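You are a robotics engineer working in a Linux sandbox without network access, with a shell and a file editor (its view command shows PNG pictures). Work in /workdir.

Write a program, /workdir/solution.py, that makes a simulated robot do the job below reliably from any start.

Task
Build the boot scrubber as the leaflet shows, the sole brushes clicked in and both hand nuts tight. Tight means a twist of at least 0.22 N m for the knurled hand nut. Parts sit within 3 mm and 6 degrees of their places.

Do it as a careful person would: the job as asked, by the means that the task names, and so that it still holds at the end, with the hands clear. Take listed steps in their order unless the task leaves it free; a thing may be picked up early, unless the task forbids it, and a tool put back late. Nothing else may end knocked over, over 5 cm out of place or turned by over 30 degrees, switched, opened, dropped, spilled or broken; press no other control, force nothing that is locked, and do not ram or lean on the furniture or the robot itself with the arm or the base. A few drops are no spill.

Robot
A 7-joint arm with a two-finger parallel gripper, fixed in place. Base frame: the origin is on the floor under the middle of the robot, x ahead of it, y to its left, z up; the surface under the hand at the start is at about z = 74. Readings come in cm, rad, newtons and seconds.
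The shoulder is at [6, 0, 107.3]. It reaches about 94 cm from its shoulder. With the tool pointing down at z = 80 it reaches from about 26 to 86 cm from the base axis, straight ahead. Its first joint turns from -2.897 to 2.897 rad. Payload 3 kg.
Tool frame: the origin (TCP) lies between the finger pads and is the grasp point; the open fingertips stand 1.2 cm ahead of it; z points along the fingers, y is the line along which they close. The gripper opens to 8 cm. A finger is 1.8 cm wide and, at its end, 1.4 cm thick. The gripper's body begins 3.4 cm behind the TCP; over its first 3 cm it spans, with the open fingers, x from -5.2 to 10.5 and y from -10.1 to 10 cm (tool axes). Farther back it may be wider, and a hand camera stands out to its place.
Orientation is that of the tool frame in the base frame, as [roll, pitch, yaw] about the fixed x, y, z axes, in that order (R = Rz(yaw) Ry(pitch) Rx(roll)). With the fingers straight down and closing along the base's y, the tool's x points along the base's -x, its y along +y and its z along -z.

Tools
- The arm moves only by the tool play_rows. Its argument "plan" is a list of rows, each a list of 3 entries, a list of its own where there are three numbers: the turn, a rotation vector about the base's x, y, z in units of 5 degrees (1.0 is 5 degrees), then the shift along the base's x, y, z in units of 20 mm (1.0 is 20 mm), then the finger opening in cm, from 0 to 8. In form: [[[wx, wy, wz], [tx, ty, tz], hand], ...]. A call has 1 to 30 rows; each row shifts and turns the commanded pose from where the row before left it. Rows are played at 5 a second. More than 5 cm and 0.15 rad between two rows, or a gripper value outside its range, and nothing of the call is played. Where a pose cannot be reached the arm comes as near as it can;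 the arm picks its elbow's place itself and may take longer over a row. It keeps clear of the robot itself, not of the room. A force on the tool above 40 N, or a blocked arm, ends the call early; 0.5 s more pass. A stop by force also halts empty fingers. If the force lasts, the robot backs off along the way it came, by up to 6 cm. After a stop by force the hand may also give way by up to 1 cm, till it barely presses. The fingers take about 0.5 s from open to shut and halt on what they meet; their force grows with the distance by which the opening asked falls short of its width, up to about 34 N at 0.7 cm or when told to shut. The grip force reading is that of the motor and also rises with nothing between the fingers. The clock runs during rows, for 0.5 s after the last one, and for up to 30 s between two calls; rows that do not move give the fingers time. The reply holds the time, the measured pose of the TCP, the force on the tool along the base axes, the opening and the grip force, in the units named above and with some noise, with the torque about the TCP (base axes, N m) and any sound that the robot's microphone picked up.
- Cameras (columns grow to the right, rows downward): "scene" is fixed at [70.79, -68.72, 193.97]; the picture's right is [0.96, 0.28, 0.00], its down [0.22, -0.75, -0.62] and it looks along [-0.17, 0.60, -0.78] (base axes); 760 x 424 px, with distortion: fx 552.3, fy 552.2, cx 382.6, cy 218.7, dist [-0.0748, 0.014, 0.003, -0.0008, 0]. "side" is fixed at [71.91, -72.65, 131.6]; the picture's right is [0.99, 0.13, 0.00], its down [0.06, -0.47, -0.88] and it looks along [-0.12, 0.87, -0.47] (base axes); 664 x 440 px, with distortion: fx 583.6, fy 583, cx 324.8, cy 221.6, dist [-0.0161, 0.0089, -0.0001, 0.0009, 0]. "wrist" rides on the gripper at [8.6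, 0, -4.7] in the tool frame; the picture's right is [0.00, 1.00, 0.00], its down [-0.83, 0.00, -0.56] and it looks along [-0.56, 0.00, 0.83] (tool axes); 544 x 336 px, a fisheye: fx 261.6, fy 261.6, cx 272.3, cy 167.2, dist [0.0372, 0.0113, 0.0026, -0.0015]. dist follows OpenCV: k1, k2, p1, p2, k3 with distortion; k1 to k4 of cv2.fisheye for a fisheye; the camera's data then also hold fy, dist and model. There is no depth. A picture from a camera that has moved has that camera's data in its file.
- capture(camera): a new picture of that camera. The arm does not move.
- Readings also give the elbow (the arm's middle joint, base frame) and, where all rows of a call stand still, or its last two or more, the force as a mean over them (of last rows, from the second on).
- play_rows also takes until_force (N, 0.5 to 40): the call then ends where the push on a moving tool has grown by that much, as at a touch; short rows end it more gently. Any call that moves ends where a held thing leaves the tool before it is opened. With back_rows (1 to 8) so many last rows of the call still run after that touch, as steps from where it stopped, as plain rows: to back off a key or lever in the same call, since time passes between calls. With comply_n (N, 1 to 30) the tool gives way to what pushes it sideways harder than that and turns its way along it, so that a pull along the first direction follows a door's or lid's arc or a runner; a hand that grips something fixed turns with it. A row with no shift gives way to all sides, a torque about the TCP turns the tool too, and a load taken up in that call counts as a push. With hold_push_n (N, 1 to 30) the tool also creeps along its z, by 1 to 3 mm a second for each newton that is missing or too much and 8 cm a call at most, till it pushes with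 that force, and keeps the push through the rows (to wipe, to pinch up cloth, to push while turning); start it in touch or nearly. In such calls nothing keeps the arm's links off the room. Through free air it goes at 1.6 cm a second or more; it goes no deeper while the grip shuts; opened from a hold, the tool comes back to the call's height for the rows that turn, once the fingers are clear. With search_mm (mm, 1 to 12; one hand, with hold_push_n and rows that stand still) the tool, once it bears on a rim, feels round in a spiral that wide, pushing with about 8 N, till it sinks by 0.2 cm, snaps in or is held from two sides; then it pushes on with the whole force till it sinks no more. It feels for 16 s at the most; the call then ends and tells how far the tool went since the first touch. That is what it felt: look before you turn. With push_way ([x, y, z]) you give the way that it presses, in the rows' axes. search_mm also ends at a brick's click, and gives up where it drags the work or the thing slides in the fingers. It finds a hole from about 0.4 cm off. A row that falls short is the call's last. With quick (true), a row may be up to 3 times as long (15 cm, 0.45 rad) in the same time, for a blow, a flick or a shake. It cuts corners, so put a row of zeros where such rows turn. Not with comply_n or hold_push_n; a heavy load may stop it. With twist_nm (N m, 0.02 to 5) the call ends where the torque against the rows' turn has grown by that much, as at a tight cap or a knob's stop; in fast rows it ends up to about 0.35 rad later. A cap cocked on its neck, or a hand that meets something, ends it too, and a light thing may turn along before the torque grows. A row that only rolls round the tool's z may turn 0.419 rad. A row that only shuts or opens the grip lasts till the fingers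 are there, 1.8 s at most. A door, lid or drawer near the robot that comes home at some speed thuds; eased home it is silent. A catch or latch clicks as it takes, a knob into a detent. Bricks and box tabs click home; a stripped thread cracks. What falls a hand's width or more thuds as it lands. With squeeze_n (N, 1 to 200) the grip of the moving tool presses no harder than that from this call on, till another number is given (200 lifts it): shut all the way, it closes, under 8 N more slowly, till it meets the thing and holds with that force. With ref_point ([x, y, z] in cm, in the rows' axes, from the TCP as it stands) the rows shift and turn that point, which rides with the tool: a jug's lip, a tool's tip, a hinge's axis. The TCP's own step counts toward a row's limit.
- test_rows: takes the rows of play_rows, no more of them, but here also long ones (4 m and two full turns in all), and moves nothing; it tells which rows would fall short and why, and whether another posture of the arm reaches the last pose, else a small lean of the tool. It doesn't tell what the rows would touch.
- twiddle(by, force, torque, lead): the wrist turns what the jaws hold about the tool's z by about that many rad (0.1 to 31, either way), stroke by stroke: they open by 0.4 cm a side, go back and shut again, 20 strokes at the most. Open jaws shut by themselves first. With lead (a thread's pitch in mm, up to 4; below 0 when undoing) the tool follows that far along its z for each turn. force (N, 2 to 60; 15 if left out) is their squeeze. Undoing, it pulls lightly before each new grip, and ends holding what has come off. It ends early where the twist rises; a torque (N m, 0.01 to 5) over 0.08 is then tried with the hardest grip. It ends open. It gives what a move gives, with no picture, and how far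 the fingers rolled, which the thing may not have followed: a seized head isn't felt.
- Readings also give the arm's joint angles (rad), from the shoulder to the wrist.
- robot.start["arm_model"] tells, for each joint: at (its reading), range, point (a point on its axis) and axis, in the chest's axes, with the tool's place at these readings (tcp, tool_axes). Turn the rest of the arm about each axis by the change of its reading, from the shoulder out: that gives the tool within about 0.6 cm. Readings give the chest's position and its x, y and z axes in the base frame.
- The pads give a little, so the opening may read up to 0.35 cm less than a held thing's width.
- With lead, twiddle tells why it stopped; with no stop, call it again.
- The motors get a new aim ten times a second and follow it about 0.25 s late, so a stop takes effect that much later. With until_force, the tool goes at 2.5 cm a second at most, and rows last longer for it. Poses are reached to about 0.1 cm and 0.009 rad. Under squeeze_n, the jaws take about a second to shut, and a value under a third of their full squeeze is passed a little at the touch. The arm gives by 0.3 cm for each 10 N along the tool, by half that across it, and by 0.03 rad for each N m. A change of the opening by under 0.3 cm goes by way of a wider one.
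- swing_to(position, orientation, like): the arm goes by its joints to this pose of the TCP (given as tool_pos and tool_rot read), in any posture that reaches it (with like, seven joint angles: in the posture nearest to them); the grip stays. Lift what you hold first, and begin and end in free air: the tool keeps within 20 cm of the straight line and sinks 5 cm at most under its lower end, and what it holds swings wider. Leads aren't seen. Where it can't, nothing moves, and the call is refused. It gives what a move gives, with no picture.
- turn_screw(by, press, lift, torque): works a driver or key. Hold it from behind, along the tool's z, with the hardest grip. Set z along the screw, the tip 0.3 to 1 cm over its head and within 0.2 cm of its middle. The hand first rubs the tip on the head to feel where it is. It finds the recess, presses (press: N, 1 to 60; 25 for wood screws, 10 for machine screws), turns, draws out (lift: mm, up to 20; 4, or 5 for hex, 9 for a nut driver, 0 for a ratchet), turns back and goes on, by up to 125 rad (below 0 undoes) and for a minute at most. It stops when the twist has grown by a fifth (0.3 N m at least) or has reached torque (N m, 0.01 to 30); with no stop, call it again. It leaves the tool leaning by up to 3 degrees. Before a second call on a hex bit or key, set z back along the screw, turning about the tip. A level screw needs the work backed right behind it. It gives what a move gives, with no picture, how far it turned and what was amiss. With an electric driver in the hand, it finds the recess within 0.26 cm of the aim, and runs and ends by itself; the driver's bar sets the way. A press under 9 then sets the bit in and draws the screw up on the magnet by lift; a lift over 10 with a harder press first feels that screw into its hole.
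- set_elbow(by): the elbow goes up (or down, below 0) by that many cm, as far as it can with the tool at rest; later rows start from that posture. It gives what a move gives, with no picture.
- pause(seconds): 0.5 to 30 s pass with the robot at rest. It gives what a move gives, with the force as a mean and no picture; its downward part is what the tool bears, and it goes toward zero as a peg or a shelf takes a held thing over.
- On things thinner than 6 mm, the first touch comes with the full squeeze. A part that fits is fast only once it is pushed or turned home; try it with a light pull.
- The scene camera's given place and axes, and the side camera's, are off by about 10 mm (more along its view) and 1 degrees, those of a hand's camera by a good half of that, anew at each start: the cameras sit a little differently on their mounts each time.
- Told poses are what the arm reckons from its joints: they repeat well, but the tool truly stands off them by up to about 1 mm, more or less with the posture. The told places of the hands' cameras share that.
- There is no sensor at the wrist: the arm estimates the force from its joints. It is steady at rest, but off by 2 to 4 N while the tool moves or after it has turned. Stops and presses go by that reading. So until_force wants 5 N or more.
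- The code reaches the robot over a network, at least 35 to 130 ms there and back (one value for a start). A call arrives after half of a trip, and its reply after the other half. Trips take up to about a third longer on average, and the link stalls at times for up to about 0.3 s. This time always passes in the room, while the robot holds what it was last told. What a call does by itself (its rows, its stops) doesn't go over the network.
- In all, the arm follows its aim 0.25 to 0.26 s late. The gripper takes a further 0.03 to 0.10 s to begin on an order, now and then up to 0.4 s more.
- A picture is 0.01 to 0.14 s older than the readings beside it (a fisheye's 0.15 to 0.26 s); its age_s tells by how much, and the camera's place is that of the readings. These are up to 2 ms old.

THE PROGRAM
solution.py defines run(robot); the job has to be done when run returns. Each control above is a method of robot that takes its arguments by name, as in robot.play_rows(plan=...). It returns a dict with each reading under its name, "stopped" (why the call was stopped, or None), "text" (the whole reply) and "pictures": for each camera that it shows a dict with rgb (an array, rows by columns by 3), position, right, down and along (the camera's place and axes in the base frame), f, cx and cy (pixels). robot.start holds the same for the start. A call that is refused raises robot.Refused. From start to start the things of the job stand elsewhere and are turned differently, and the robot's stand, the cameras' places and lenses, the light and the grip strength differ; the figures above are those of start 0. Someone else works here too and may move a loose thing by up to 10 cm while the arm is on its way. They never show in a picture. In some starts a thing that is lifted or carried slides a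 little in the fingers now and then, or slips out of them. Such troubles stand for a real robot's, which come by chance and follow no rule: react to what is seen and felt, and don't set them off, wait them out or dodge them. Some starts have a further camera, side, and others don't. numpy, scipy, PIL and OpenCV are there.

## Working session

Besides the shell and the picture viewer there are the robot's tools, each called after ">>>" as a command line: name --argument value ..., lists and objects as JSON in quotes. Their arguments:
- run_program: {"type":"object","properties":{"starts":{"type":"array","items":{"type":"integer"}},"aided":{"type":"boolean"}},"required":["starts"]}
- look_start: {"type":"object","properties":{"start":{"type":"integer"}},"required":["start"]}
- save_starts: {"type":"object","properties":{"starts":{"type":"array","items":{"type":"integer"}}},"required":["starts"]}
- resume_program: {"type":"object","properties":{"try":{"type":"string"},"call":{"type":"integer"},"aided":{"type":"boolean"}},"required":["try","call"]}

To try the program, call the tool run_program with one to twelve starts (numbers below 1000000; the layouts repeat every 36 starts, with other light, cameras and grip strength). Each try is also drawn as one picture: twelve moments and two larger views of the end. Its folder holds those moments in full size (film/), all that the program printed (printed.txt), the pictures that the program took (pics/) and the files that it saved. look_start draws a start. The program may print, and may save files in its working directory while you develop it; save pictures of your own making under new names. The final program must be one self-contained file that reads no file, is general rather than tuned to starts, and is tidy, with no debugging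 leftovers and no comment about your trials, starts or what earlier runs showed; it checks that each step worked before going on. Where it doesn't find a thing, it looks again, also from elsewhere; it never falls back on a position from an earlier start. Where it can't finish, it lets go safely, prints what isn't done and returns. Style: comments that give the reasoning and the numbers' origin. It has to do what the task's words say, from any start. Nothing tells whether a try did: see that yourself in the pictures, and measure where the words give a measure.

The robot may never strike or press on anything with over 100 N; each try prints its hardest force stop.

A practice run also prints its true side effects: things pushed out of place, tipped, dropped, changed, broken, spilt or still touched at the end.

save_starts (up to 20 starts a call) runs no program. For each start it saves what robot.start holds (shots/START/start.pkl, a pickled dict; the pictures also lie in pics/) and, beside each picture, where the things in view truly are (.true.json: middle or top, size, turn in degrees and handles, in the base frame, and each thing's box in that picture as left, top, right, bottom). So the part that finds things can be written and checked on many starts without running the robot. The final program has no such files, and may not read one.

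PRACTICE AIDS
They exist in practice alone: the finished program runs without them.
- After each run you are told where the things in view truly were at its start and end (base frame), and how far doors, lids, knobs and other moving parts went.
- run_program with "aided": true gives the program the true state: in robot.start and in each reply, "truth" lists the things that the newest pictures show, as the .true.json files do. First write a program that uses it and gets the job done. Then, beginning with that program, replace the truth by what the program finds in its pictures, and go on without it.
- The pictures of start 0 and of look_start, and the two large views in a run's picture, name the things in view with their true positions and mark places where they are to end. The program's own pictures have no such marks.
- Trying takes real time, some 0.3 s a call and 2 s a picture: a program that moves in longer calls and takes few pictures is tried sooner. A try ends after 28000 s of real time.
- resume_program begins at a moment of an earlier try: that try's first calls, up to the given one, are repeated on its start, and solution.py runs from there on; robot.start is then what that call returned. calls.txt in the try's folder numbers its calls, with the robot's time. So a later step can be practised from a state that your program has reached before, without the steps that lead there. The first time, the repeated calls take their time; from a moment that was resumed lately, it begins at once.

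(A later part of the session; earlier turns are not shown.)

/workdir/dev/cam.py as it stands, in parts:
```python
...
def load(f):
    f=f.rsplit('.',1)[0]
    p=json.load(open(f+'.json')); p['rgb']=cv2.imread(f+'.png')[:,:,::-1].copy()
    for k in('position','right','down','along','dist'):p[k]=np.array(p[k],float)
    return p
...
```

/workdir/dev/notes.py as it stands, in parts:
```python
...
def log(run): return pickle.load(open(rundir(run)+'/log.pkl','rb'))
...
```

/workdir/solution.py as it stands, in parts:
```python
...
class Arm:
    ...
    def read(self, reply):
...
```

View /tmp/leaf12.png

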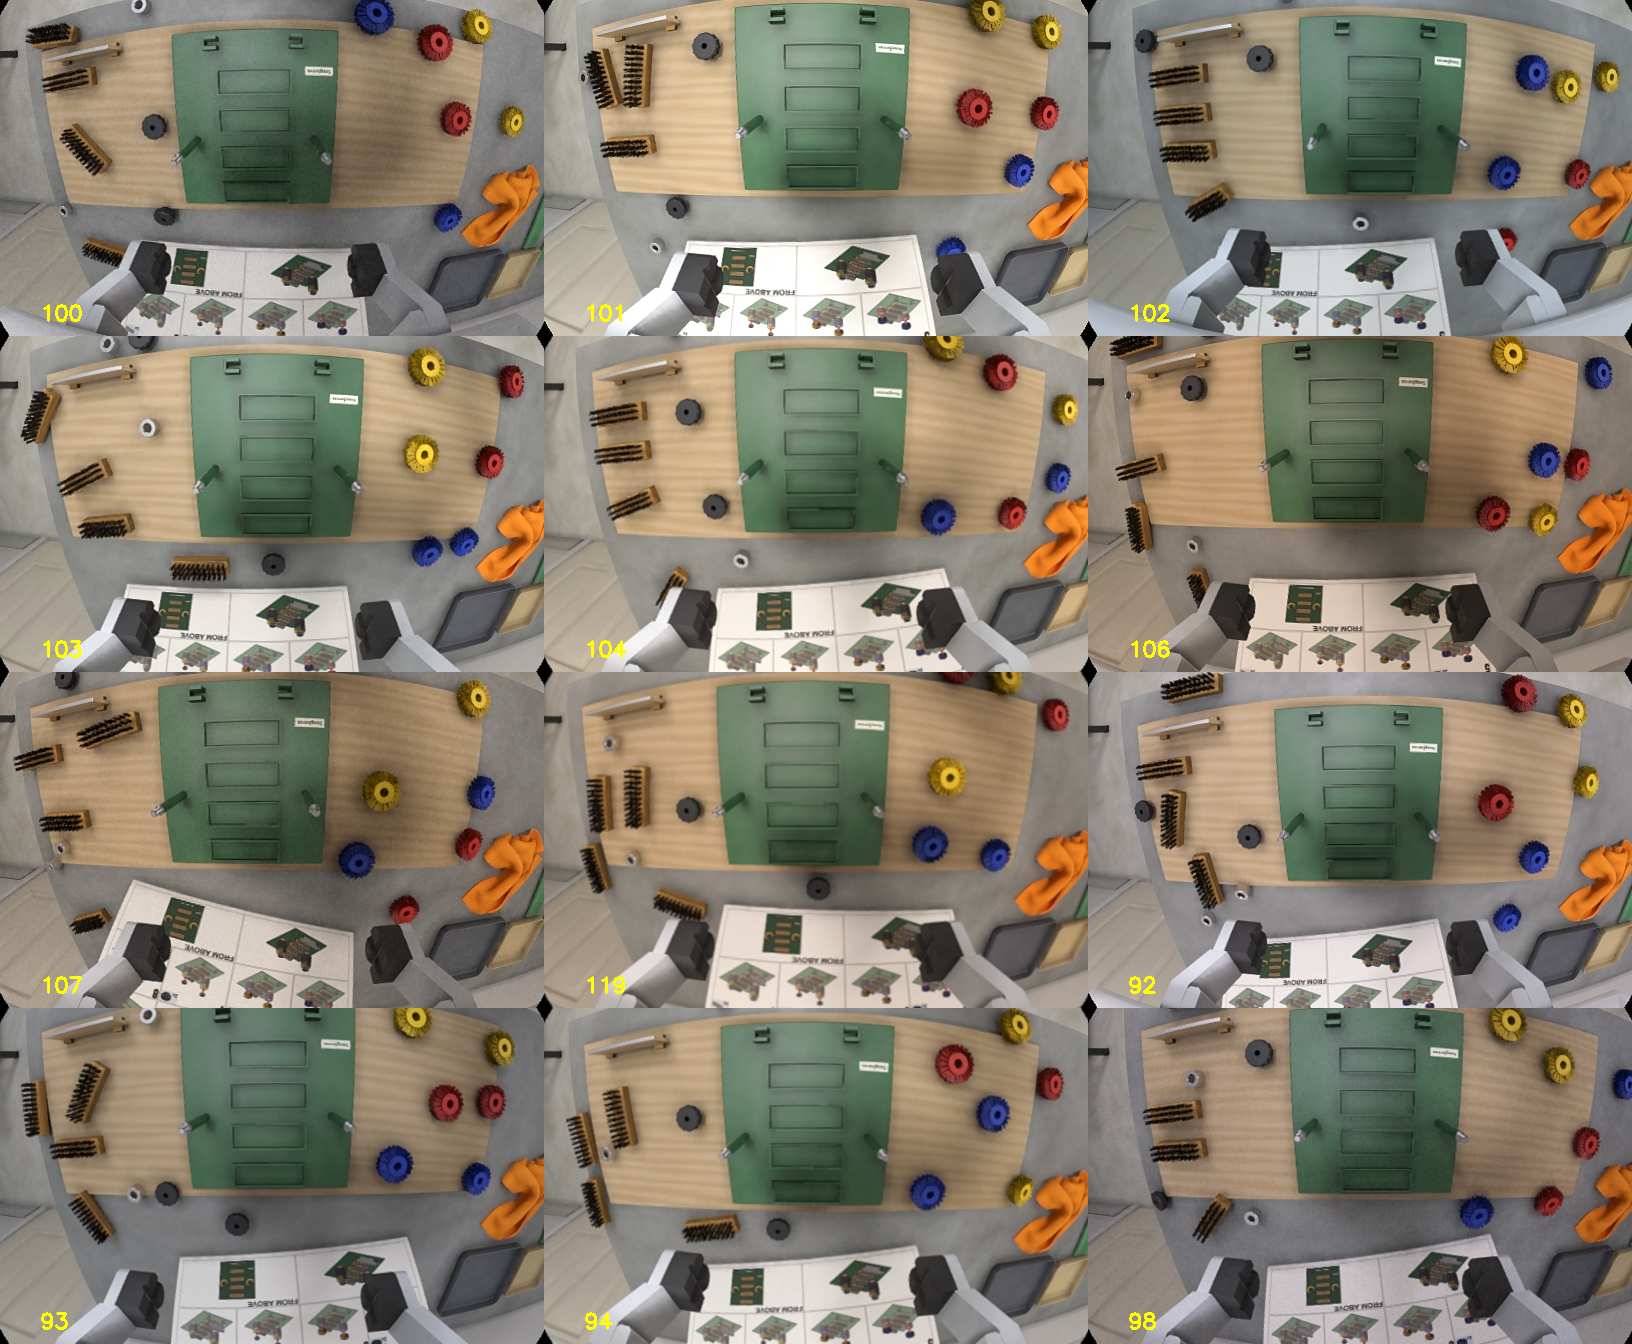

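```bash
cd /workdir && cat dev/leaf.py dev/leaf2.py; cat dev/build.sh dev/final.sh; cat runs/021_start59/printed.txt | tail -20
```

```text
from cam import *
from mont import mont
up=np.array([.5,0,.866]); c=np.array([83.7,19,87]); rt=np.array([0,-1,0.])
def rect(n,u0,v0,w,h,ppc):
    p=load(f'../runs/004_start15/pics/{n:03d}_wrist.png')
    U,V=np.meshgrid(u0+np.arange(-w/2,w/2,1/ppc),v0-np.arange(-h/2,h/2,1/ppc))
    m=project(p,c+U[...,None]*rt+V[...,None]*up).astype(np.float32)
    return cv2.remap(p['rgb'],m[...,0],m[...,1],cv2.INTER_CUBIC)[:,:,::-1].copy()
mont([rect(4,0,0,48,36,25)],'a',1)
mont([rect(n,u,6,13,11,55) for n,u in zip((7,9,11,13),(-15.7,-5.2,5.2,15.7))],'b',2)
mont([rect(n,u,-2,13,11,55) for n,u in zip((22,20,18,16),(-15.7,-5.2,5.2,15.7))],'c',2)
mont([rect(n,u,-10,16,12,50) for n,u in zip((25,27),(-10,10))],'d',2)
from cam import *
from mont import mont
def plate(s):
    T=truth(s); bar=[t for t in T if 'mud' in t['name']][0]
    pl=[t for t in T if 'plate' in t['name']]
    a=np.radians(bar['yaw']);R=np.array([[np.cos(a),-np.sin(a),0],[np.sin(a),np.cos(a),0],[0,0,1]])
    c=np.r_[pl[0]['centre'][:2],0] if pl else np.r_[bar['centre'][:2],0]-R@[27,-12.5,0]
    return c,R
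if __name__=='__main__':
  ims=[]
  for s in range(40):
    c,R=plate(s); d=start(s); best=None
    C=c+R@[-10,33.2,87]; up=R@[0,.5,.866]; rt=R@[1,0,0]; n=R@[0,-.866,.5]
    for k in('scene','side'):
        p=d['pictures'][k]; v=p['position']-C; sc=v@n/np.linalg.norm(v)**3
        if best is None or sc>best[0]: best=(sc,p)
    p=best[1]
    U,V=np.meshgrid(np.arange(-26,26,1/4.),-np.arange(-18,18,1/4.))
    m=project(p,C+U[...,None]*rt+V[...,None]*up).astype(np.float32)
    ims.append(cv2.remap(p['rgb'],m[...,0],m[...,1],cv2.INTER_CUBIC)[:,:,::-1].copy())
  mont(ims,'b',7)
cd /workdir; cat src/[0-9]*.py > dev/main.py; cat dev/main.py "$@" > solution.py
cd /workdir; ls src/[0-9]*.py | grep -v 05_dev | xargs cat | grep -v "^ *note(" | python -c "import sys; print(sys.stdin.read().rstrip())" > solution.py
[103.  18. -99. 111.  19.  73. -14.]
[ 31.  -2. -19. 111.  -0.  70.   0.] [ 59.97  10.85 113.27] [ 59.91675078  10.86204333 113.3       ]
```

```bash
cd /workdir && for d in runs/020_*; do echo "== $d: $(grep -E 'Stopped|built' $d/printed.txt | cut -c1-150)"; done; cat dev/tail_log.py; cat src/05_dev.py; sh dev/build.sh dev/tail_tumble.py dev/tail_log.py; python -c "import ast;ast.parse(open('solution.py').read())"
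```

```text
== runs/020_start1: Stopped: the fingers cannot get at a mud bar. Not fitted: mud bar.
== runs/020_start10: The boot scrubber is built.
== runs/020_start11: Stopped: a red ring is nowhere to be seen. Not fitted: red ring, blue ring, blue ring, yellow ring, yellow ring, hand nut, hand nut, mud bar.
== runs/020_start12: The boot scrubber is built.
== runs/020_start33: The boot scrubber is built.
== runs/020_start47: The boot scrubber is built.
== runs/020_start59: Stopped: the fingers cannot get at a mud bar. Not fitted: mud bar.
== runs/020_start61: The boot scrubber is built.


# ---- dev logging
import pickle as _pk, traceback as _tb, time as _time
class _Log:
    def __init__(s, r):
        s.r = r; s.start = r.start; s.Refused = r.Refused; s.log = [('start', {}, s.slim(r.start))]
    def slim(s, d):
        d = dict(d); d['pictures'] = {k: {a: b for a, b in p.items() if a != 'rgb'} for k, p in d.get('pictures', {}).items()}
        return d
    def __getattr__(s, n):
        def f(**k):
            d = getattr(s.r, n)(**k); s.log.append((n, k, s.slim(d))); return d
        return f
_run = run
def _plain(x):
    if isinstance(x, Pose): return {'p': x.p, 'R': x.R}
    if isinstance(x, Shape): return x.name
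    if isinstance(x, View): return None
    if isinstance(x, (list, tuple)): return [_plain(y) for y in x]
    return x
def note(*a): NOTES.append((len(_R.log), _plain(a)))
def run(robot):
    global _R
    _R = r = _Log(robot); t = _time.time(); c = _time.process_time()
    try: _run(r)
    except Exception: print(_tb.format_exc())
    _pk.dump(r.log, open('log.pkl', 'wb')); _pk.dump(NOTES, open('notes.pkl', 'wb')); print('real', round(_time.time() - t), 'cpu', round(_time.process_time() - c))
NOTES = []
def note(*a): NOTES.append(a)
```

>>> run_program --starts '[1,59,11,9,23,27]' --aided true

```text
start 1: the program ran to its end; ended at 1547 s after 877 calls; force stops 1, the hardest at 40 N; side effects: none; picture: runs/028_start1/film.png
truly, at the start (base frame, cm): spacer sleeve middle [32.8, 39.5, 75.6], turned -159.0 degrees; bristle ring middle [13.6, 60.4, 75.2], turned 129.0 degrees; bristle ring middle [42.2, 51.6, 75.7], turned -128.0 degrees; bristle ring middle [41.4, 67.6, 75.2], turned -153.0 degrees; spacer sleeve middle [52.8, 14.3, 75.6], turned 89.0 degrees; bristle ring middle [21.5, 40.9, 75.8], turned -112.0 degrees; bristle ring middle [7.8, 44.8, 75.8], turned -21.0 degrees; bristle ring middle [14.7, 34.4, 75.7], turned -29.0 degrees; mud bar middle [53.7, 0.0, 76.8], turned -45.0 degrees; sole brush middle [70.7, 26.7, 75.9], turned -47.0 degrees; sole brush middle [67.2, 16.8, 76.5], turned 143.0 degrees; sole brush middle [65.8, 5.0, 76.5], turned -45.0 degrees; sole brush middle [61.4, 0.6, 76.5], turned -45.0 degrees; knurled hand nut middle [78.7, 12.5, 75.6], turned 131.0 degrees; knurled hand nut middle [45.4, 1.6, 75.0], turned -14.0 degrees; boot scrubber plate middle [43.5, 27.9, 80.3], turned -45.0 degrees
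truly, at the end (base frame, cm): spacer sleeve middle [39.1, 35.8, 76.4], turned -179.0 degrees; bristle ring middle [51.4, 23.4, 78.6], turned 53.0 degrees; bristle ring middle [39.0, 35.9, 81.0], turned -127.0 degrees; bristle ring middle [39.1, 35.9, 83.3], turned -165.0 degrees; spacer sleeve middle [51.5, 23.4, 76.4], turned -162.0 degrees; bristle ring middle [39.1, 35.9, 78.6], turned -162.0 degrees; bristle ring middle [51.5, 23.4, 81.0], turned 51.0 degrees; bristle ring middle [51.5, 23.4, 83.3], turned -117.0 degrees; mud bar middle [61.4, 20.2, 75.3], turned -49.0 degrees; sole brush middle [43.3, 27.7, 77.3], turned -45.0 degrees; sole brush middle [39.2, 23.7, 77.3], turned -45.0 degrees; sole brush middle [51.4, 35.7, 77.3], turned -45.0 degrees; sole brush middle [47.3, 31.7, 77.3], turned -45.0 degrees; knurled hand nut middle [39.1, 35.9, 85.6], turned -49.0 degrees; knurled hand nut middle [51.5, 23.4, 85.6], turned -26.0 degrees; boot scrubber plate middle [43.5, 27.9, 80.3], turned -45.0 degrees
Trouble with a sole brush: TUMBLED.
Trouble with a sole brush: it slipped out of the fingers.
Trouble with a sole brush: it could not be gripped as its place needs.
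Trouble with a sole brush: it could not be gripped as its place needs.
Trouble with a sole brush: the hand would have no room at its place.
Trouble with a sole brush: it slipped out of the fingers.
Trouble with a spacer sleeve: TUMBLED.
Trouble with a spacer sleeve: it could not be gripped as its place needs.
Trouble with a blue ring: TUMBLED.
Trouble with a blue ring: it could not be gripped as its place needs.
Trouble with a hand nut: TUMBLED.
Trouble with a mud bar: TUMBLED.
Trouble with a mud bar: it could not be gripped as its place needs.
Trouble with a mud bar: it could not be gripped as its place needs.
Trouble with a mud bar: the arm stopped on its way (None).
Trouble with a mud bar: the hand would have no room at its place.
Trouble with a mud bar: it slipped out of the fingers.
Trouble with a mud bar: it could not be gripped as its place needs.
Trouble with a mud bar: it could not be gripped as its place needs.
Trouble with a mud bar: it slipped out of the fingers.
Trouble with a mud bar: it could not be gripped as its place needs.
Trouble with a mud bar: it slipped out of the fingers.
Trouble with a mud bar: it could not be gripped as its place needs.
Trouble with a mud bar: it slipped out of the fingers.
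Trouble with a mud bar: it could not be gripped as its place needs.
Trouble with a mud bar: the arm stopped on its way (None).
Trouble with a mud bar: the hand would have no room at its place.
Trouble with a mud bar: it could not be gripped as its place needs.
Trouble with a mud bar: there is no way for the hand to get there.
Trouble with a mud bar: the hand would have no room at its place.
Trouble with a mud bar: there is no way for the hand to get there.
Trouble with a mud bar: the hand would have no room at its place.
Trouble with a mud bar: there is no way for the hand to get there.
Trouble with a mud bar: the hand would have no room at its place.
Trouble with a mud bar: there is no way for the hand to get there.
Stopped: a mud bar could not be fitted. Not fitted: mud bar.
real 1512 cpu 220

start 59: the program ran to its end; ended at 1436 s after 814 calls; force stops 0; side effects: none; picture: runs/028_start59/film.png
truly, at the start (base frame, cm): spacer sleeve middle [72.3, 32.1, 75.6], turned -46.0 degrees; bristle ring middle [32.0, 49.6, 75.8], turned 97.0 degrees; bristle ring middle [39.7, 57.3, 75.8], turned -155.0 degrees; bristle ring middle [15.3, 51.5, 75.8], turned 180.0 degrees; spacer sleeve middle [77.4, 33.7, 75.0], turned 112.0 degrees; bristle ring middle [37.7, 70.6, 75.6], turned -176.0 degrees; bristle ring middle [21.8, 69.1, 75.2], turned -12.0 degrees; bristle ring middle [23.3, 37.7, 75.5], turned -162.0 degrees; mud bar middle [60.8, 7.1, 76.8], turned -45.0 degrees; sole brush middle [81.9, 15.8, 76.5], turned 102.0 degrees; sole brush middle [88.3, 26.7, 75.9], turned -66.0 degrees; sole brush middle [45.2, 15.1, 75.9], turned -44.0 degrees; sole brush middle [77.4, 8.3, 76.5], turned -65.0 degrees; knurled hand nut middle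 [68.6, 21.8, 75.6], turned -131.0 degrees; knurled hand nut middle [55.2, 16.1, 75.6], turned -13.0 degrees; boot scrubber plate middle [50.6, 35.0, 80.3], turned -45.0 degrees
truly, at the end (base frame, cm): spacer sleeve middle [58.5, 30.6, 76.4], turned 91.0 degrees; bristle ring middle [46.1, 43.0, 78.6], turned 60.0 degrees; bristle ring middle [46.1, 43.0, 81.0], turned -116.0 degrees; bristle ring middle [46.2, 43.0, 83.3], turned 136.0 degrees; spacer sleeve middle [46.1, 43.0, 76.4], turned 126.0 degrees; bristle ring middle [58.5, 30.6, 78.6], turned 143.0 degrees; bristle ring middle [58.6, 30.6, 81.0], turned -79.0 degrees; bristle ring middle [58.5, 30.5, 83.3], turned 137.0 degrees; mud bar middle [42.4, 26.8, 77.6], turned 135.0 degrees; sole brush middle [58.4, 42.8, 77.3], turned 135.0 degrees; sole brush middle [46.3, 30.8, 77.3], turned -45.0 degrees; sole brush middle [50.4, 34.8, 77.3], turned 135.0 degrees; sole brush middle [54.4, 38.8, 77.3], turned -45.0 degrees; knurled hand nut middle [46.1, 43.0, 85.6], turned -76.0 degrees; knurled hand nut middle [58.6, 30.5, 85.6], turned -36.0 degrees; boot scrubber plate middle [50.6, 35.0, 80.3], turned -45.0 degrees
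Trouble with a sole brush: TUMBLED.
Trouble with a sole brush: it is not where it was seen.
Trouble with a sole brush: it could not be gripped as its place needs.
Trouble with a spacer sleeve: TUMBLED.
Trouble with a spacer sleeve: it could not be gripped as its place needs.
Trouble with a blue ring: TUMBLED.
Trouble with a hand nut: TUMBLED.
Trouble with a mud bar: TUMBLED.
Trouble with a mud bar: it could not be gripped as its place needs.
Trouble with a mud bar: it could not be gripped as its place needs.
Trouble with a mud bar: it could not be gripped as its place needs.
Trouble with a mud bar: it could not be gripped as its place needs.
Trouble with a mud bar: it could not be gripped as its place needs.
Trouble with a mud bar: it could not be gripped as its place needs.
Trouble with a mud bar: it did not stand level, and cannot be measured in the fingers.
Trouble with a mud bar: it slipped out of the fingers.
Trouble with a mud bar: it could not be gripped as its place needs.
Trouble with a mud bar: it did not stand level, and cannot be measured in the fingers.
The boot scrubber is built.
real 1371 cpu 169

start 11: the program ran to its end; ended at 1041 s after 624 calls; force stops 0; side effects: none; picture: runs/028_start11/film.png
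truly, at the start (base frame, cm): spacer sleeve middle [38.1, -42.0, 75.6], turned 178.0 degrees; bristle ring middle [27.8, 10.8, 75.5], turned 16.0 degrees; bristle ring middle [55.2, 8.8, 75.8], turned -102.0 degrees; bristle ring middle [44.6, 10.1, 75.8], turned -159.0 degrees; spacer sleeve middle [58.3, -41.7, 75.6], turned 179.0 degrees; bristle ring middle [31.6, 32.1, 75.2], turned 2.0 degrees; bristle ring middle [57.2, 22.2, 75.8], turned 57.0 degrees; bristle ring middle [27.9, 19.8, 75.5], turned 94.0 degrees; mud bar middle [33.0, -38.0, 76.8], turned -90.0 degrees; sole brush middle [60.8, -52.5, 75.9], turned 0.0 degrees; sole brush middle [47.3, -37.5, 76.5], turned 169.0 degrees; sole brush middle [67.5, -33.8, 75.9], turned 72.0 degrees; sole brush middle [48.0, -46.3, 76.5], turned 170.0 degrees; knurled hand nut middle [63.1, -8.6, 75.0], turned 17.0 degrees; knurled hand nut middle [49.7, -28.3, 75.6], turned -59.0 degrees; boot scrubber plate middle [45.5, -11.0, 80.3], turned -90.0 degrees
truly, at the end (base frame, cm): spacer sleeve middle [48.0, -2.2, 76.4], turned -128.0 degrees; bristle ring middle [48.0, -19.8, 78.6], turned 26.0 degrees; bristle ring middle [47.9, -2.2, 81.0], turned -112.0 degrees; bristle ring middle [48.0, -2.1, 83.3], turned -166.0 degrees; spacer sleeve middle [48.0, -19.8, 76.4], turned -58.0 degrees; bristle ring middle [48.0, -2.2, 78.6], turned -18.0 degrees; bristle ring middle [48.0, -19.8, 81.0], turned -70.0 degrees; bristle ring middle [48.0, -19.8, 83.3], turned 32.0 degrees; mud bar middle [33.9, -10.9, 77.6], turned 90.0 degrees; sole brush middle [56.6, -11.0, 77.3], turned 90.0 degrees; sole brush middle [39.5, -11.0, 77.3], turned -90.0 degrees; sole brush middle [50.9, -11.0, 77.3], turned 90.0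 degrees; sole brush middle [45.2, -11.0, 77.3], turned -90.0 degrees; knurled hand nut middle [48.0, -2.2, 85.6], turned 13.0 degrees; knurled hand nut middle [48.0, -19.8, 85.6], turned -68.0 degrees; boot scrubber plate middle [45.5, -11.0, 80.3], turned -90.0 degrees
Trouble with a sole brush: TUMBLED.
Trouble with a sole brush: it slipped out of the fingers.
Trouble with a spacer sleeve: TUMBLED.
Trouble with a spacer sleeve: it could not be gripped as its place needs.
Trouble with a red ring: it slipped out of the fingers.
Trouble with a blue ring: TUMBLED.
no tumble hand nut
Trouble with a mud bar: TUMBLED.
Trouble with a mud bar: it could not be gripped as its place needs.
Trouble with a mud bar: it did not stand level, and cannot be measured in the fingers.
The boot scrubber is built.
real 1060 cpu 104

start 9: the program ran to its end; ended at 1863 s after 1012 calls; force stops 0; side effects: none; picture: runs/028_start9/film.png
truly, at the start (base frame, cm): spacer sleeve middle [58.4, -6.1, 75.0], turned 83.0 degrees; bristle ring middle [32.1, 55.2, 75.8], turned 20.0 degrees; bristle ring middle [25.3, 49.1, 75.8], turned -59.0 degrees; bristle ring middle [19.4, 35.4, 75.6], turned 78.0 degrees; spacer sleeve middle [70.5, 0.1, 75.6], turned 106.0 degrees; bristle ring middle [33.2, 38.7, 75.8], turned 95.0 degrees; bristle ring middle [43.4, 56.7, 75.8], turned -147.0 degrees; bristle ring middle [27.8, 27.7, 75.6], turned -66.0 degrees; mud bar middle [64.3, -3.5, 76.8], turned -45.0 degrees; sole brush middle [86.5, 15.3, 76.3], turned 160.0 degrees; sole brush middle [95.1, 6.0, 75.9], turned -136.0 degrees; sole brush middle [73.3, 20.1, 76.5], turned -144.0 degrees; sole brush middle [78.8, 5.0, 76.5], turned -56.0 degrees; knurled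 hand nut middle [62.7, 4.7, 75.6], turned 40.0 degrees; knurled hand nut middle [79.9, -8.4, 75.0], turned 130.0 degrees; polishing cloth middle [26.6, 73.2, 75.8], its own corners [[19.3, 71.4, 74.3], [28.3, 69.3, 74.3], [39.6, 71.0, 74.3], [20.1, 75.2, 76.8]], 36% lying open
truly, at the end (base frame, cm): spacer sleeve middle [62.1, 19.9, 76.4], turned -151.0 degrees; bristle ring middle [62.0, 19.9, 78.6], turned -31.0 degrees; bristle ring middle [62.1, 20.0, 81.0], turned 42.0 degrees; bristle ring middle [62.1, 20.0, 83.3], turned -18.0 degrees; spacer sleeve middle [49.7, 32.4, 76.4], turned 137.0 degrees; bristle ring middle [49.6, 32.4, 78.6], turned 74.0 degrees; bristle ring middle [49.6, 32.4, 81.0], turned -158.0 degrees; bristle ring middle [49.6, 32.4, 83.3], turned -106.0 degrees; mud bar middle [46.0, 16.3, 77.6], turned 135.0 degrees; sole brush middle [57.9, 28.2, 77.3], turned 135.0 degrees; sole brush middle [53.9, 24.2, 77.3], turned 135.0 degrees; sole brush middle [62.0, 32.2, 77.3], turned 135.0 degrees; sole brush middle [49.9, 20.2, 77.3], turned 135.0 degrees; knurled hand nut middle [49.7, 32.4, 85.6], turned 161.0 degrees; knurled hand nut middle [62.1, 19.9, 85.6], turned 126.0 degrees; boot scrubber plate middle [54.1, 24.4, 80.3], turned -45.0 degrees
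Trouble with a sole brush: TUMBLED.
Trouble with a sole brush: it slipped out of the fingers.
Trouble with a sole brush: it is not where it was seen.
Trouble with a sole brush: it could not be gripped as its place needs.
Trouble with a sole brush: it slipped out of the fingers.
Trouble with a sole brush: it could not be gripped as its place needs.
Trouble with a sole brush: the hand would have no room at its place.
Trouble with a sole brush: it slipped out of the fingers.
Trouble with a sole brush: it could not be gripped as its place needs.
Trouble with a sole brush: the hand would have no room at its place.
Trouble with a sole brush: it slipped out of the fingers.
Trouble with a sole brush: it could not be gripped as its place needs.
The arm stays as it is: it found no way there; nothing moved
Trouble with a spacer sleeve: TUMBLED.
Trouble with a spacer sleeve: it could not be gripped as its place needs.
Trouble with a blue ring: TUMBLED.
Trouble with a blue ring: it could not be gripped as its place needs.
Trouble with a hand nut: TUMBLED.
Trouble with a mud bar: TUMBLED.
Trouble with a mud bar: it could not be gripped as its place needs.
Trouble with a mud bar: it could not be gripped as its place needs.
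Trouble with a mud bar: it could not be gripped as its place needs.
Trouble with a mud bar: it could not be gripped as its place needs.
Trouble with a mud bar: it could not be gripped as its place needs.
Trouble with a mud bar: it could not be gripped as its place needs.
Trouble with a mud bar: it could not be gripped as its place needs.
Trouble with a mud bar: it could not be gripped as its place needs.
Trouble with a mud bar: it did not stand level, and cannot be measured in the fingers.
The boot scrubber is built.
real 1915 cpu 298

start 23: the program ran to its end; ended at 904 s after 1794 calls; force stops 0; side effects: none; picture: runs/028_start23/film.png
truly, at the start (base frame, cm): spacer sleeve middle [72.3, 32.1, 75.6], turned -46.0 degrees; bristle ring middle [32.0, 49.6, 75.8], turned 97.0 degrees; bristle ring middle [39.7, 57.3, 75.8], turned -155.0 degrees; bristle ring middle [15.3, 51.5, 75.8], turned 180.0 degrees; spacer sleeve middle [77.4, 33.7, 75.0], turned 112.0 degrees; bristle ring middle [37.7, 70.6, 75.6], turned -176.0 degrees; bristle ring middle [21.8, 69.1, 75.2], turned -12.0 degrees; bristle ring middle [23.3, 37.7, 75.5], turned -162.0 degrees; mud bar middle [60.8, 7.1, 76.8], turned -45.0 degrees; sole brush middle [81.9, 15.8, 76.5], turned 102.0 degrees; sole brush middle [88.3, 26.7, 75.9], turned -66.0 degrees; sole brush middle [45.2, 15.1, 75.9], turned -44.0 degrees; sole brush middle [77.4, 8.3, 76.5], turned -65.0 degrees; knurled hand nut middle [68.6, 21.8, 75.6], turned -131.0 degrees; knurled hand nut middle [55.2, 16.1, 75.6], turned -13.0 degrees; boot scrubber plate middle [50.6, 35.0, 80.3], turned -45.0 degrees
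truly, at the end (base frame, cm): spacer sleeve middle [69.3, 11.8, 75.8], turned 75.0 degrees; bristle ring middle [32.0, 49.6, 75.8], turned 97.0 degrees; bristle ring middle [39.7, 57.3, 75.8], turned -155.0 degrees; bristle ring middle [15.3, 51.5, 75.8], turned 180.0 degrees; spacer sleeve middle [77.4, 33.7, 75.0], turned 112.0 degrees; bristle ring middle [37.7, 70.6, 75.6], turned -176.0 degrees; bristle ring middle [21.8, 69.1, 75.2], turned -12.0 degrees; bristle ring middle [23.3, 37.7, 75.5], turned -162.0 degrees; mud bar middle [60.8, 7.1, 76.8], turned -45.0 degrees; sole brush middle [58.4, 42.9, 77.3], turned 135.0 degrees; sole brush middle [50.3, 34.8, 77.3], turned -45.0 degrees; sole brush middle [46.3, 30.8, 77.3], turned -45.0 degrees; sole brush middle [54.4, 38.8, 77.3], turned -45.0 degrees; knurled hand nut middle [68.6, 21.8, 75.6], turned -131.0 degrees; knurled hand nut middle [55.2, 16.1, 75.6], turned -13.0 degrees; boot scrubber plate middle [50.6, 35.0, 80.3], turned -45.0 degrees

Trouble with a sole brush: the hand would have no room at its place.
Trouble with a spacer sleeve: TUMBLED.
A view is left out: the arm stopped on its way (None).
A view is left out: there is no way for the hand to get there.
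A view is left out: there is no way for the hand to get there.
A view is left out: there is no way for the hand to get there.
A view is left out: there is no way for the hand to get there.
A view is left out: there is no way for the hand to get there.
A view is left out: there is no way for the hand to get there.
A view is left out: there is no way for the hand to get there.
A view is left out: there is no way for the hand to get there.
A view is left out: there is no way for the hand to get there.
A view is left out: there is no way for the hand to get there.
Trouble with a spacer sleeve: there is no way for the hand to get there.
Trouble with a spacer sleeve: the arm stopped on its way (None).
Trouble with a spacer sleeve: the arm stopped on its way (None).
Trouble with a spacer sleeve: the arm stopped on its way (None).
Trouble with a spacer sleeve: the arm stopped on its way (None).
Trouble with a spacer sleeve: the arm stopped on its way (None).
Trouble with a spacer sleeve: the arm stopped on its way (None).
Trouble with a spacer sleeve: the arm stopped on its way (None).
Trouble with a spacer sleeve: the arm stopped on its way (None).
Trouble with a spacer sleeve: the arm stopped on its way (None).
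Trouble with a spacer sleeve: the arm stopped on its way (None).
Trouble with a spacer sleeve: the arm stopped on its way (None).
Trouble with a spacer sleeve: the arm stopped on its way (None).
Trouble with a spacer sleeve: the arm stopped on its way (None).
Trouble with a spacer sleeve: the arm stopped on its way (None).
Trouble with a spacer sleeve: the arm stopped on its way (None).
Trouble with a spacer sleeve: the arm stopped on its way (None).
Trouble with a spacer sleeve: the arm stopped on its way (None).
Trouble with a spacer sleeve: the arm stopped on its way (None).
Trouble with a spacer sleeve: the arm stopped on its way (None).
Trouble with a spacer sleeve: the arm stopped on its way (None).
Trouble with a spacer sleeve: the arm stopped on its way (None).
Trouble with a spacer sleeve: the arm stopped on its way (None).
Stopped: a spacer sleeve could not be fitted. Not fitted: spacer sleeve, spacer sleeve, red ring, red ring, blue ring, blue ring, yellow ring, yellow ring, hand nut, hand nut, mud bar.
real 1091 cpu 222

start 27: the program ran to its end; ended at 974 s after 563 calls; force stops 0; side effects: none; picture: runs/028_start27/film.png
truly, at the start (base frame, cm): spacer sleeve middle [64.4, 2.3, 75.0], turned -95.0 degrees; bristle ring middle [30.0, 54.9, 75.5], turned -71.0 degrees; bristle ring middle [53.6, 32.3, 75.8], turned 90.0 degrees; bristle ring middle [42.0, 57.9, 75.2], turned 52.0 degrees; spacer sleeve middle [42.3, -9.1, 75.6], turned 50.0 degrees; bristle ring middle [64.3, 37.1, 75.2], turned -10.0 degrees; bristle ring middle [47.1, 46.6, 75.8], turned 62.0 degrees; bristle ring middle [31.4, 42.0, 75.8], turned -108.0 degrees; mud bar middle [33.0, -13.0, 76.8], turned -90.0 degrees; sole brush middle [59.6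, -18.5, 76.5], turned -86.0 degrees; sole brush middle [51.5, -20.8, 76.5], turned -118.0 degrees; sole brush middle [40.0, -28.2, 75.9], turned 4.0 degrees; sole brush middle [38.9, -18.0, 76.5], turned -90.0 degrees; knurled hand nut middle [61.9, -8.5, 75.6], turned -143.0 degrees; knurled hand nut middle [27.1, -8.7, 75.0], turned -93.0 degrees; boot scrubber plate middle [45.5, 14.0, 80.3], turned -90.0 degrees
truly, at the end (base frame, cm): spacer sleeve middle [48.1, 5.2, 76.4], turned 23.0 degrees; bristle ring middle [48.1, 22.8, 78.6], turned -132.0 degrees; bristle ring middle [48.0, 5.2, 81.0], turned 38.0 degrees; bristle ring middle [48.1, 5.2, 83.3], turned -15.0 degrees; spacer sleeve middle [48.0, 22.8, 76.4], turned 90.0 degrees; bristle ring middle [48.0, 5.2, 78.6], turned -43.0 degrees; bristle ring middle [48.1, 22.8, 81.0], turned -120.0 degrees; bristle ring middle [48.0, 22.8, 83.3], turned -157.0 degrees; mud bar middle [34.1, 14.0, 77.6], turned -90.0 degrees; sole brush middle [51.0, 14.0, 77.3], turned -90.0 degrees; sole brush middle [56.7, 14.0, 77.3], turned 90.0 degrees; sole brush middle [45.3, 14.0, 77.3], turned 90.0 degrees; sole brush middle [39.6, 14.0, 77.3], turned -90.0 degrees; knurled hand nut middle [48.0, 5.2, 85.6], turned 177.0 degrees; knurled hand nut middle [48.1, 22.8, 85.6], turned -90.0 degrees; boot scrubber plate middle [45.6, 14.0, 80.3], turned -90.0 degrees
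Trouble with a sole brush: TUMBLED.
Trouble with a spacer sleeve: TUMBLED.
Trouble with a spacer sleeve: it could not be gripped as its place needs.
no tumble blue ring
no tumble hand nut
Trouble with a mud bar: TUMBLED.
Trouble with a mud bar: it could not be gripped as its place needs.
Trouble with a mud bar: it did not stand level, and cannot be measured in the fingers.
The boot scrubber is built.
real 1000 cpu 128
```

```bash
cd /workdir && cp dev/final_v1.py solution.py; cat dev/calls.py dev/notes.py; python3 - <<'E'
import pickle,numpy as np
np.set_printoptions(suppress=True,precision=1,linewidth=200)
L=pickle.load(open('runs/028_start23/log.pkl','rb'))
print(len(L))
idx=[i for i,(n,k,d) in enumerate(L) if n!='test_rows']
# find first short
for i in idx:
    n,k,d=L[i]
    t=d.get('text','')
    if 'short' in t or 'cannot' in t or 'reach' in t: print(i,n,t[:200].replace('\n',' | ')); break
E
```

```text
from notes import *
def show(run,lo,hi,name=None,text=False):
    L=log(run)
    for i in range(lo,min(hi+1,len(L))):
        n,k,d=L[i]
        if n=='test_rows': continue
        opts={a:b for a,b in k.items() if a!='plan'}
        s=f"{i} {n[:4]} {len(k.get('plan',[]))} {' '.join(f'{a[:5]}={b}' for a,b in opts.items())}"
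        if 'plan' in k:
            s+=f" h{k['plan'][-1][2]:.1f}"
        if 'tool_pos' in d and n!='capture':
            s+=f" >{np.round(d['tool_pos'],1)} o{d['opening']} F{np.round(d['contact_force']).astype(int)} {d.get('heard') or ''} {(d['stopped'] or '')[15:50]}"
        if name and d.get('truth'):
            T=[t for t in d['truth'] if name in t['name'] and np.linalg.norm(np.array(t['centre'])[:2]-np.array(d.get('tool_pos',[0,0]))[:2])<6]
            s+=' '.join(f" | {t['centre']} y{t.get('yaw')} t{t.get('tilt')}" for t in T)
        print(re.sub(r' +',' ',s))
        if text: print(d['text'])
if __name__=='__main__': show(sys.argv[1],int(sys.argv[2]),int(sys.argv[3]),*sys.argv[4:])
from lib import *
import re
import sys
def P(d): return Pose(d['p'],d['R'])
def notes(run): return pickle.load(open(rundir(run)+'/notes.pkl','rb'))
def log(run): return pickle.load(open(rundir(run)+'/log.pkl','rb'))
SH={s.name:s for s in[BRUSH,BAR,SLEEVE,NUT,*RINGS]}
def six(p): return f'{p.p}{turn_vector(p.R).round(1)}'
def f(x):
    if isinstance(x,dict): return six(P(x))
    if isinstance(x,float): return f'{x:.2f}'
    if isinstance(x,np.ndarray) and abs(x).max()>2: return str(x.round(1))
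    return str(x)
def loaded(run):
    n=[n for _,n in notes(run) if n[0]=='survey'][0]; c=Camera(); c.mount=P(n[4]); c.gains=n[5]; B=Bench(P(n[1])); B.board=P(n[2]); B.leaflet=P(n[3])
    return views(run,c),B
if __name__=='__main__':
    kinds=sys.argv[2].split(','); lo,hi=map(int,sys.argv[3:5]) if len(sys.argv)>3 else (0,9999)
    for i,n in notes(sys.argv[1]):
        if n[0] in kinds and lo<=i<=hi:
            if n[0] in('held','close'): s=f'{n[0]} {n[1][-6:]} {n[2]:.2f} '+six(P(n[3]).inv@P(n[4]))
            elif n[0]=='grip': T=P(n[4]); s=f'grip {n[1][-6:]} {n[2]:.1f} tilt {angle_between(P(n[3]).axis,Z):.0f} lean {angle_between(T.axis,-Z):.0f} {T.p.round(1)}'
            elif n[0]=='down': s=f'down {n[1][-6:]} tilt {angle_between(P(n[2]).axis,Z):.0f} lean {angle_between(P(n[3]).axis,-Z):.0f} {P(n[3]).p.round(1)}'
            elif n[0]=='stock': s=f'stock {n[1]} '+' '.join(f"{p[0]:.2f}{p[2]['p'][:2].round()}t{angle_between(P(p[2]).axis,Z):.0f}" for p in sorted(n[2],key=first)[::-1][:4])
            else: s=' '.join(map(f,n))
            print(i,re.sub(r' +',' ',s))
1795
49 set_elbow clock: 104.3 | tool_pos: [60.05, 10.75, 113.31] | tool_rot: [3.14, 0.002, -2.937] | contact_force: [-1.8, 2.0, -1.7] | wrist_torque: [-0.06, -0.02, -0.37] | opening: 8.01 | grasp_force: 0.2 | joint angles: [-0.522,
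```

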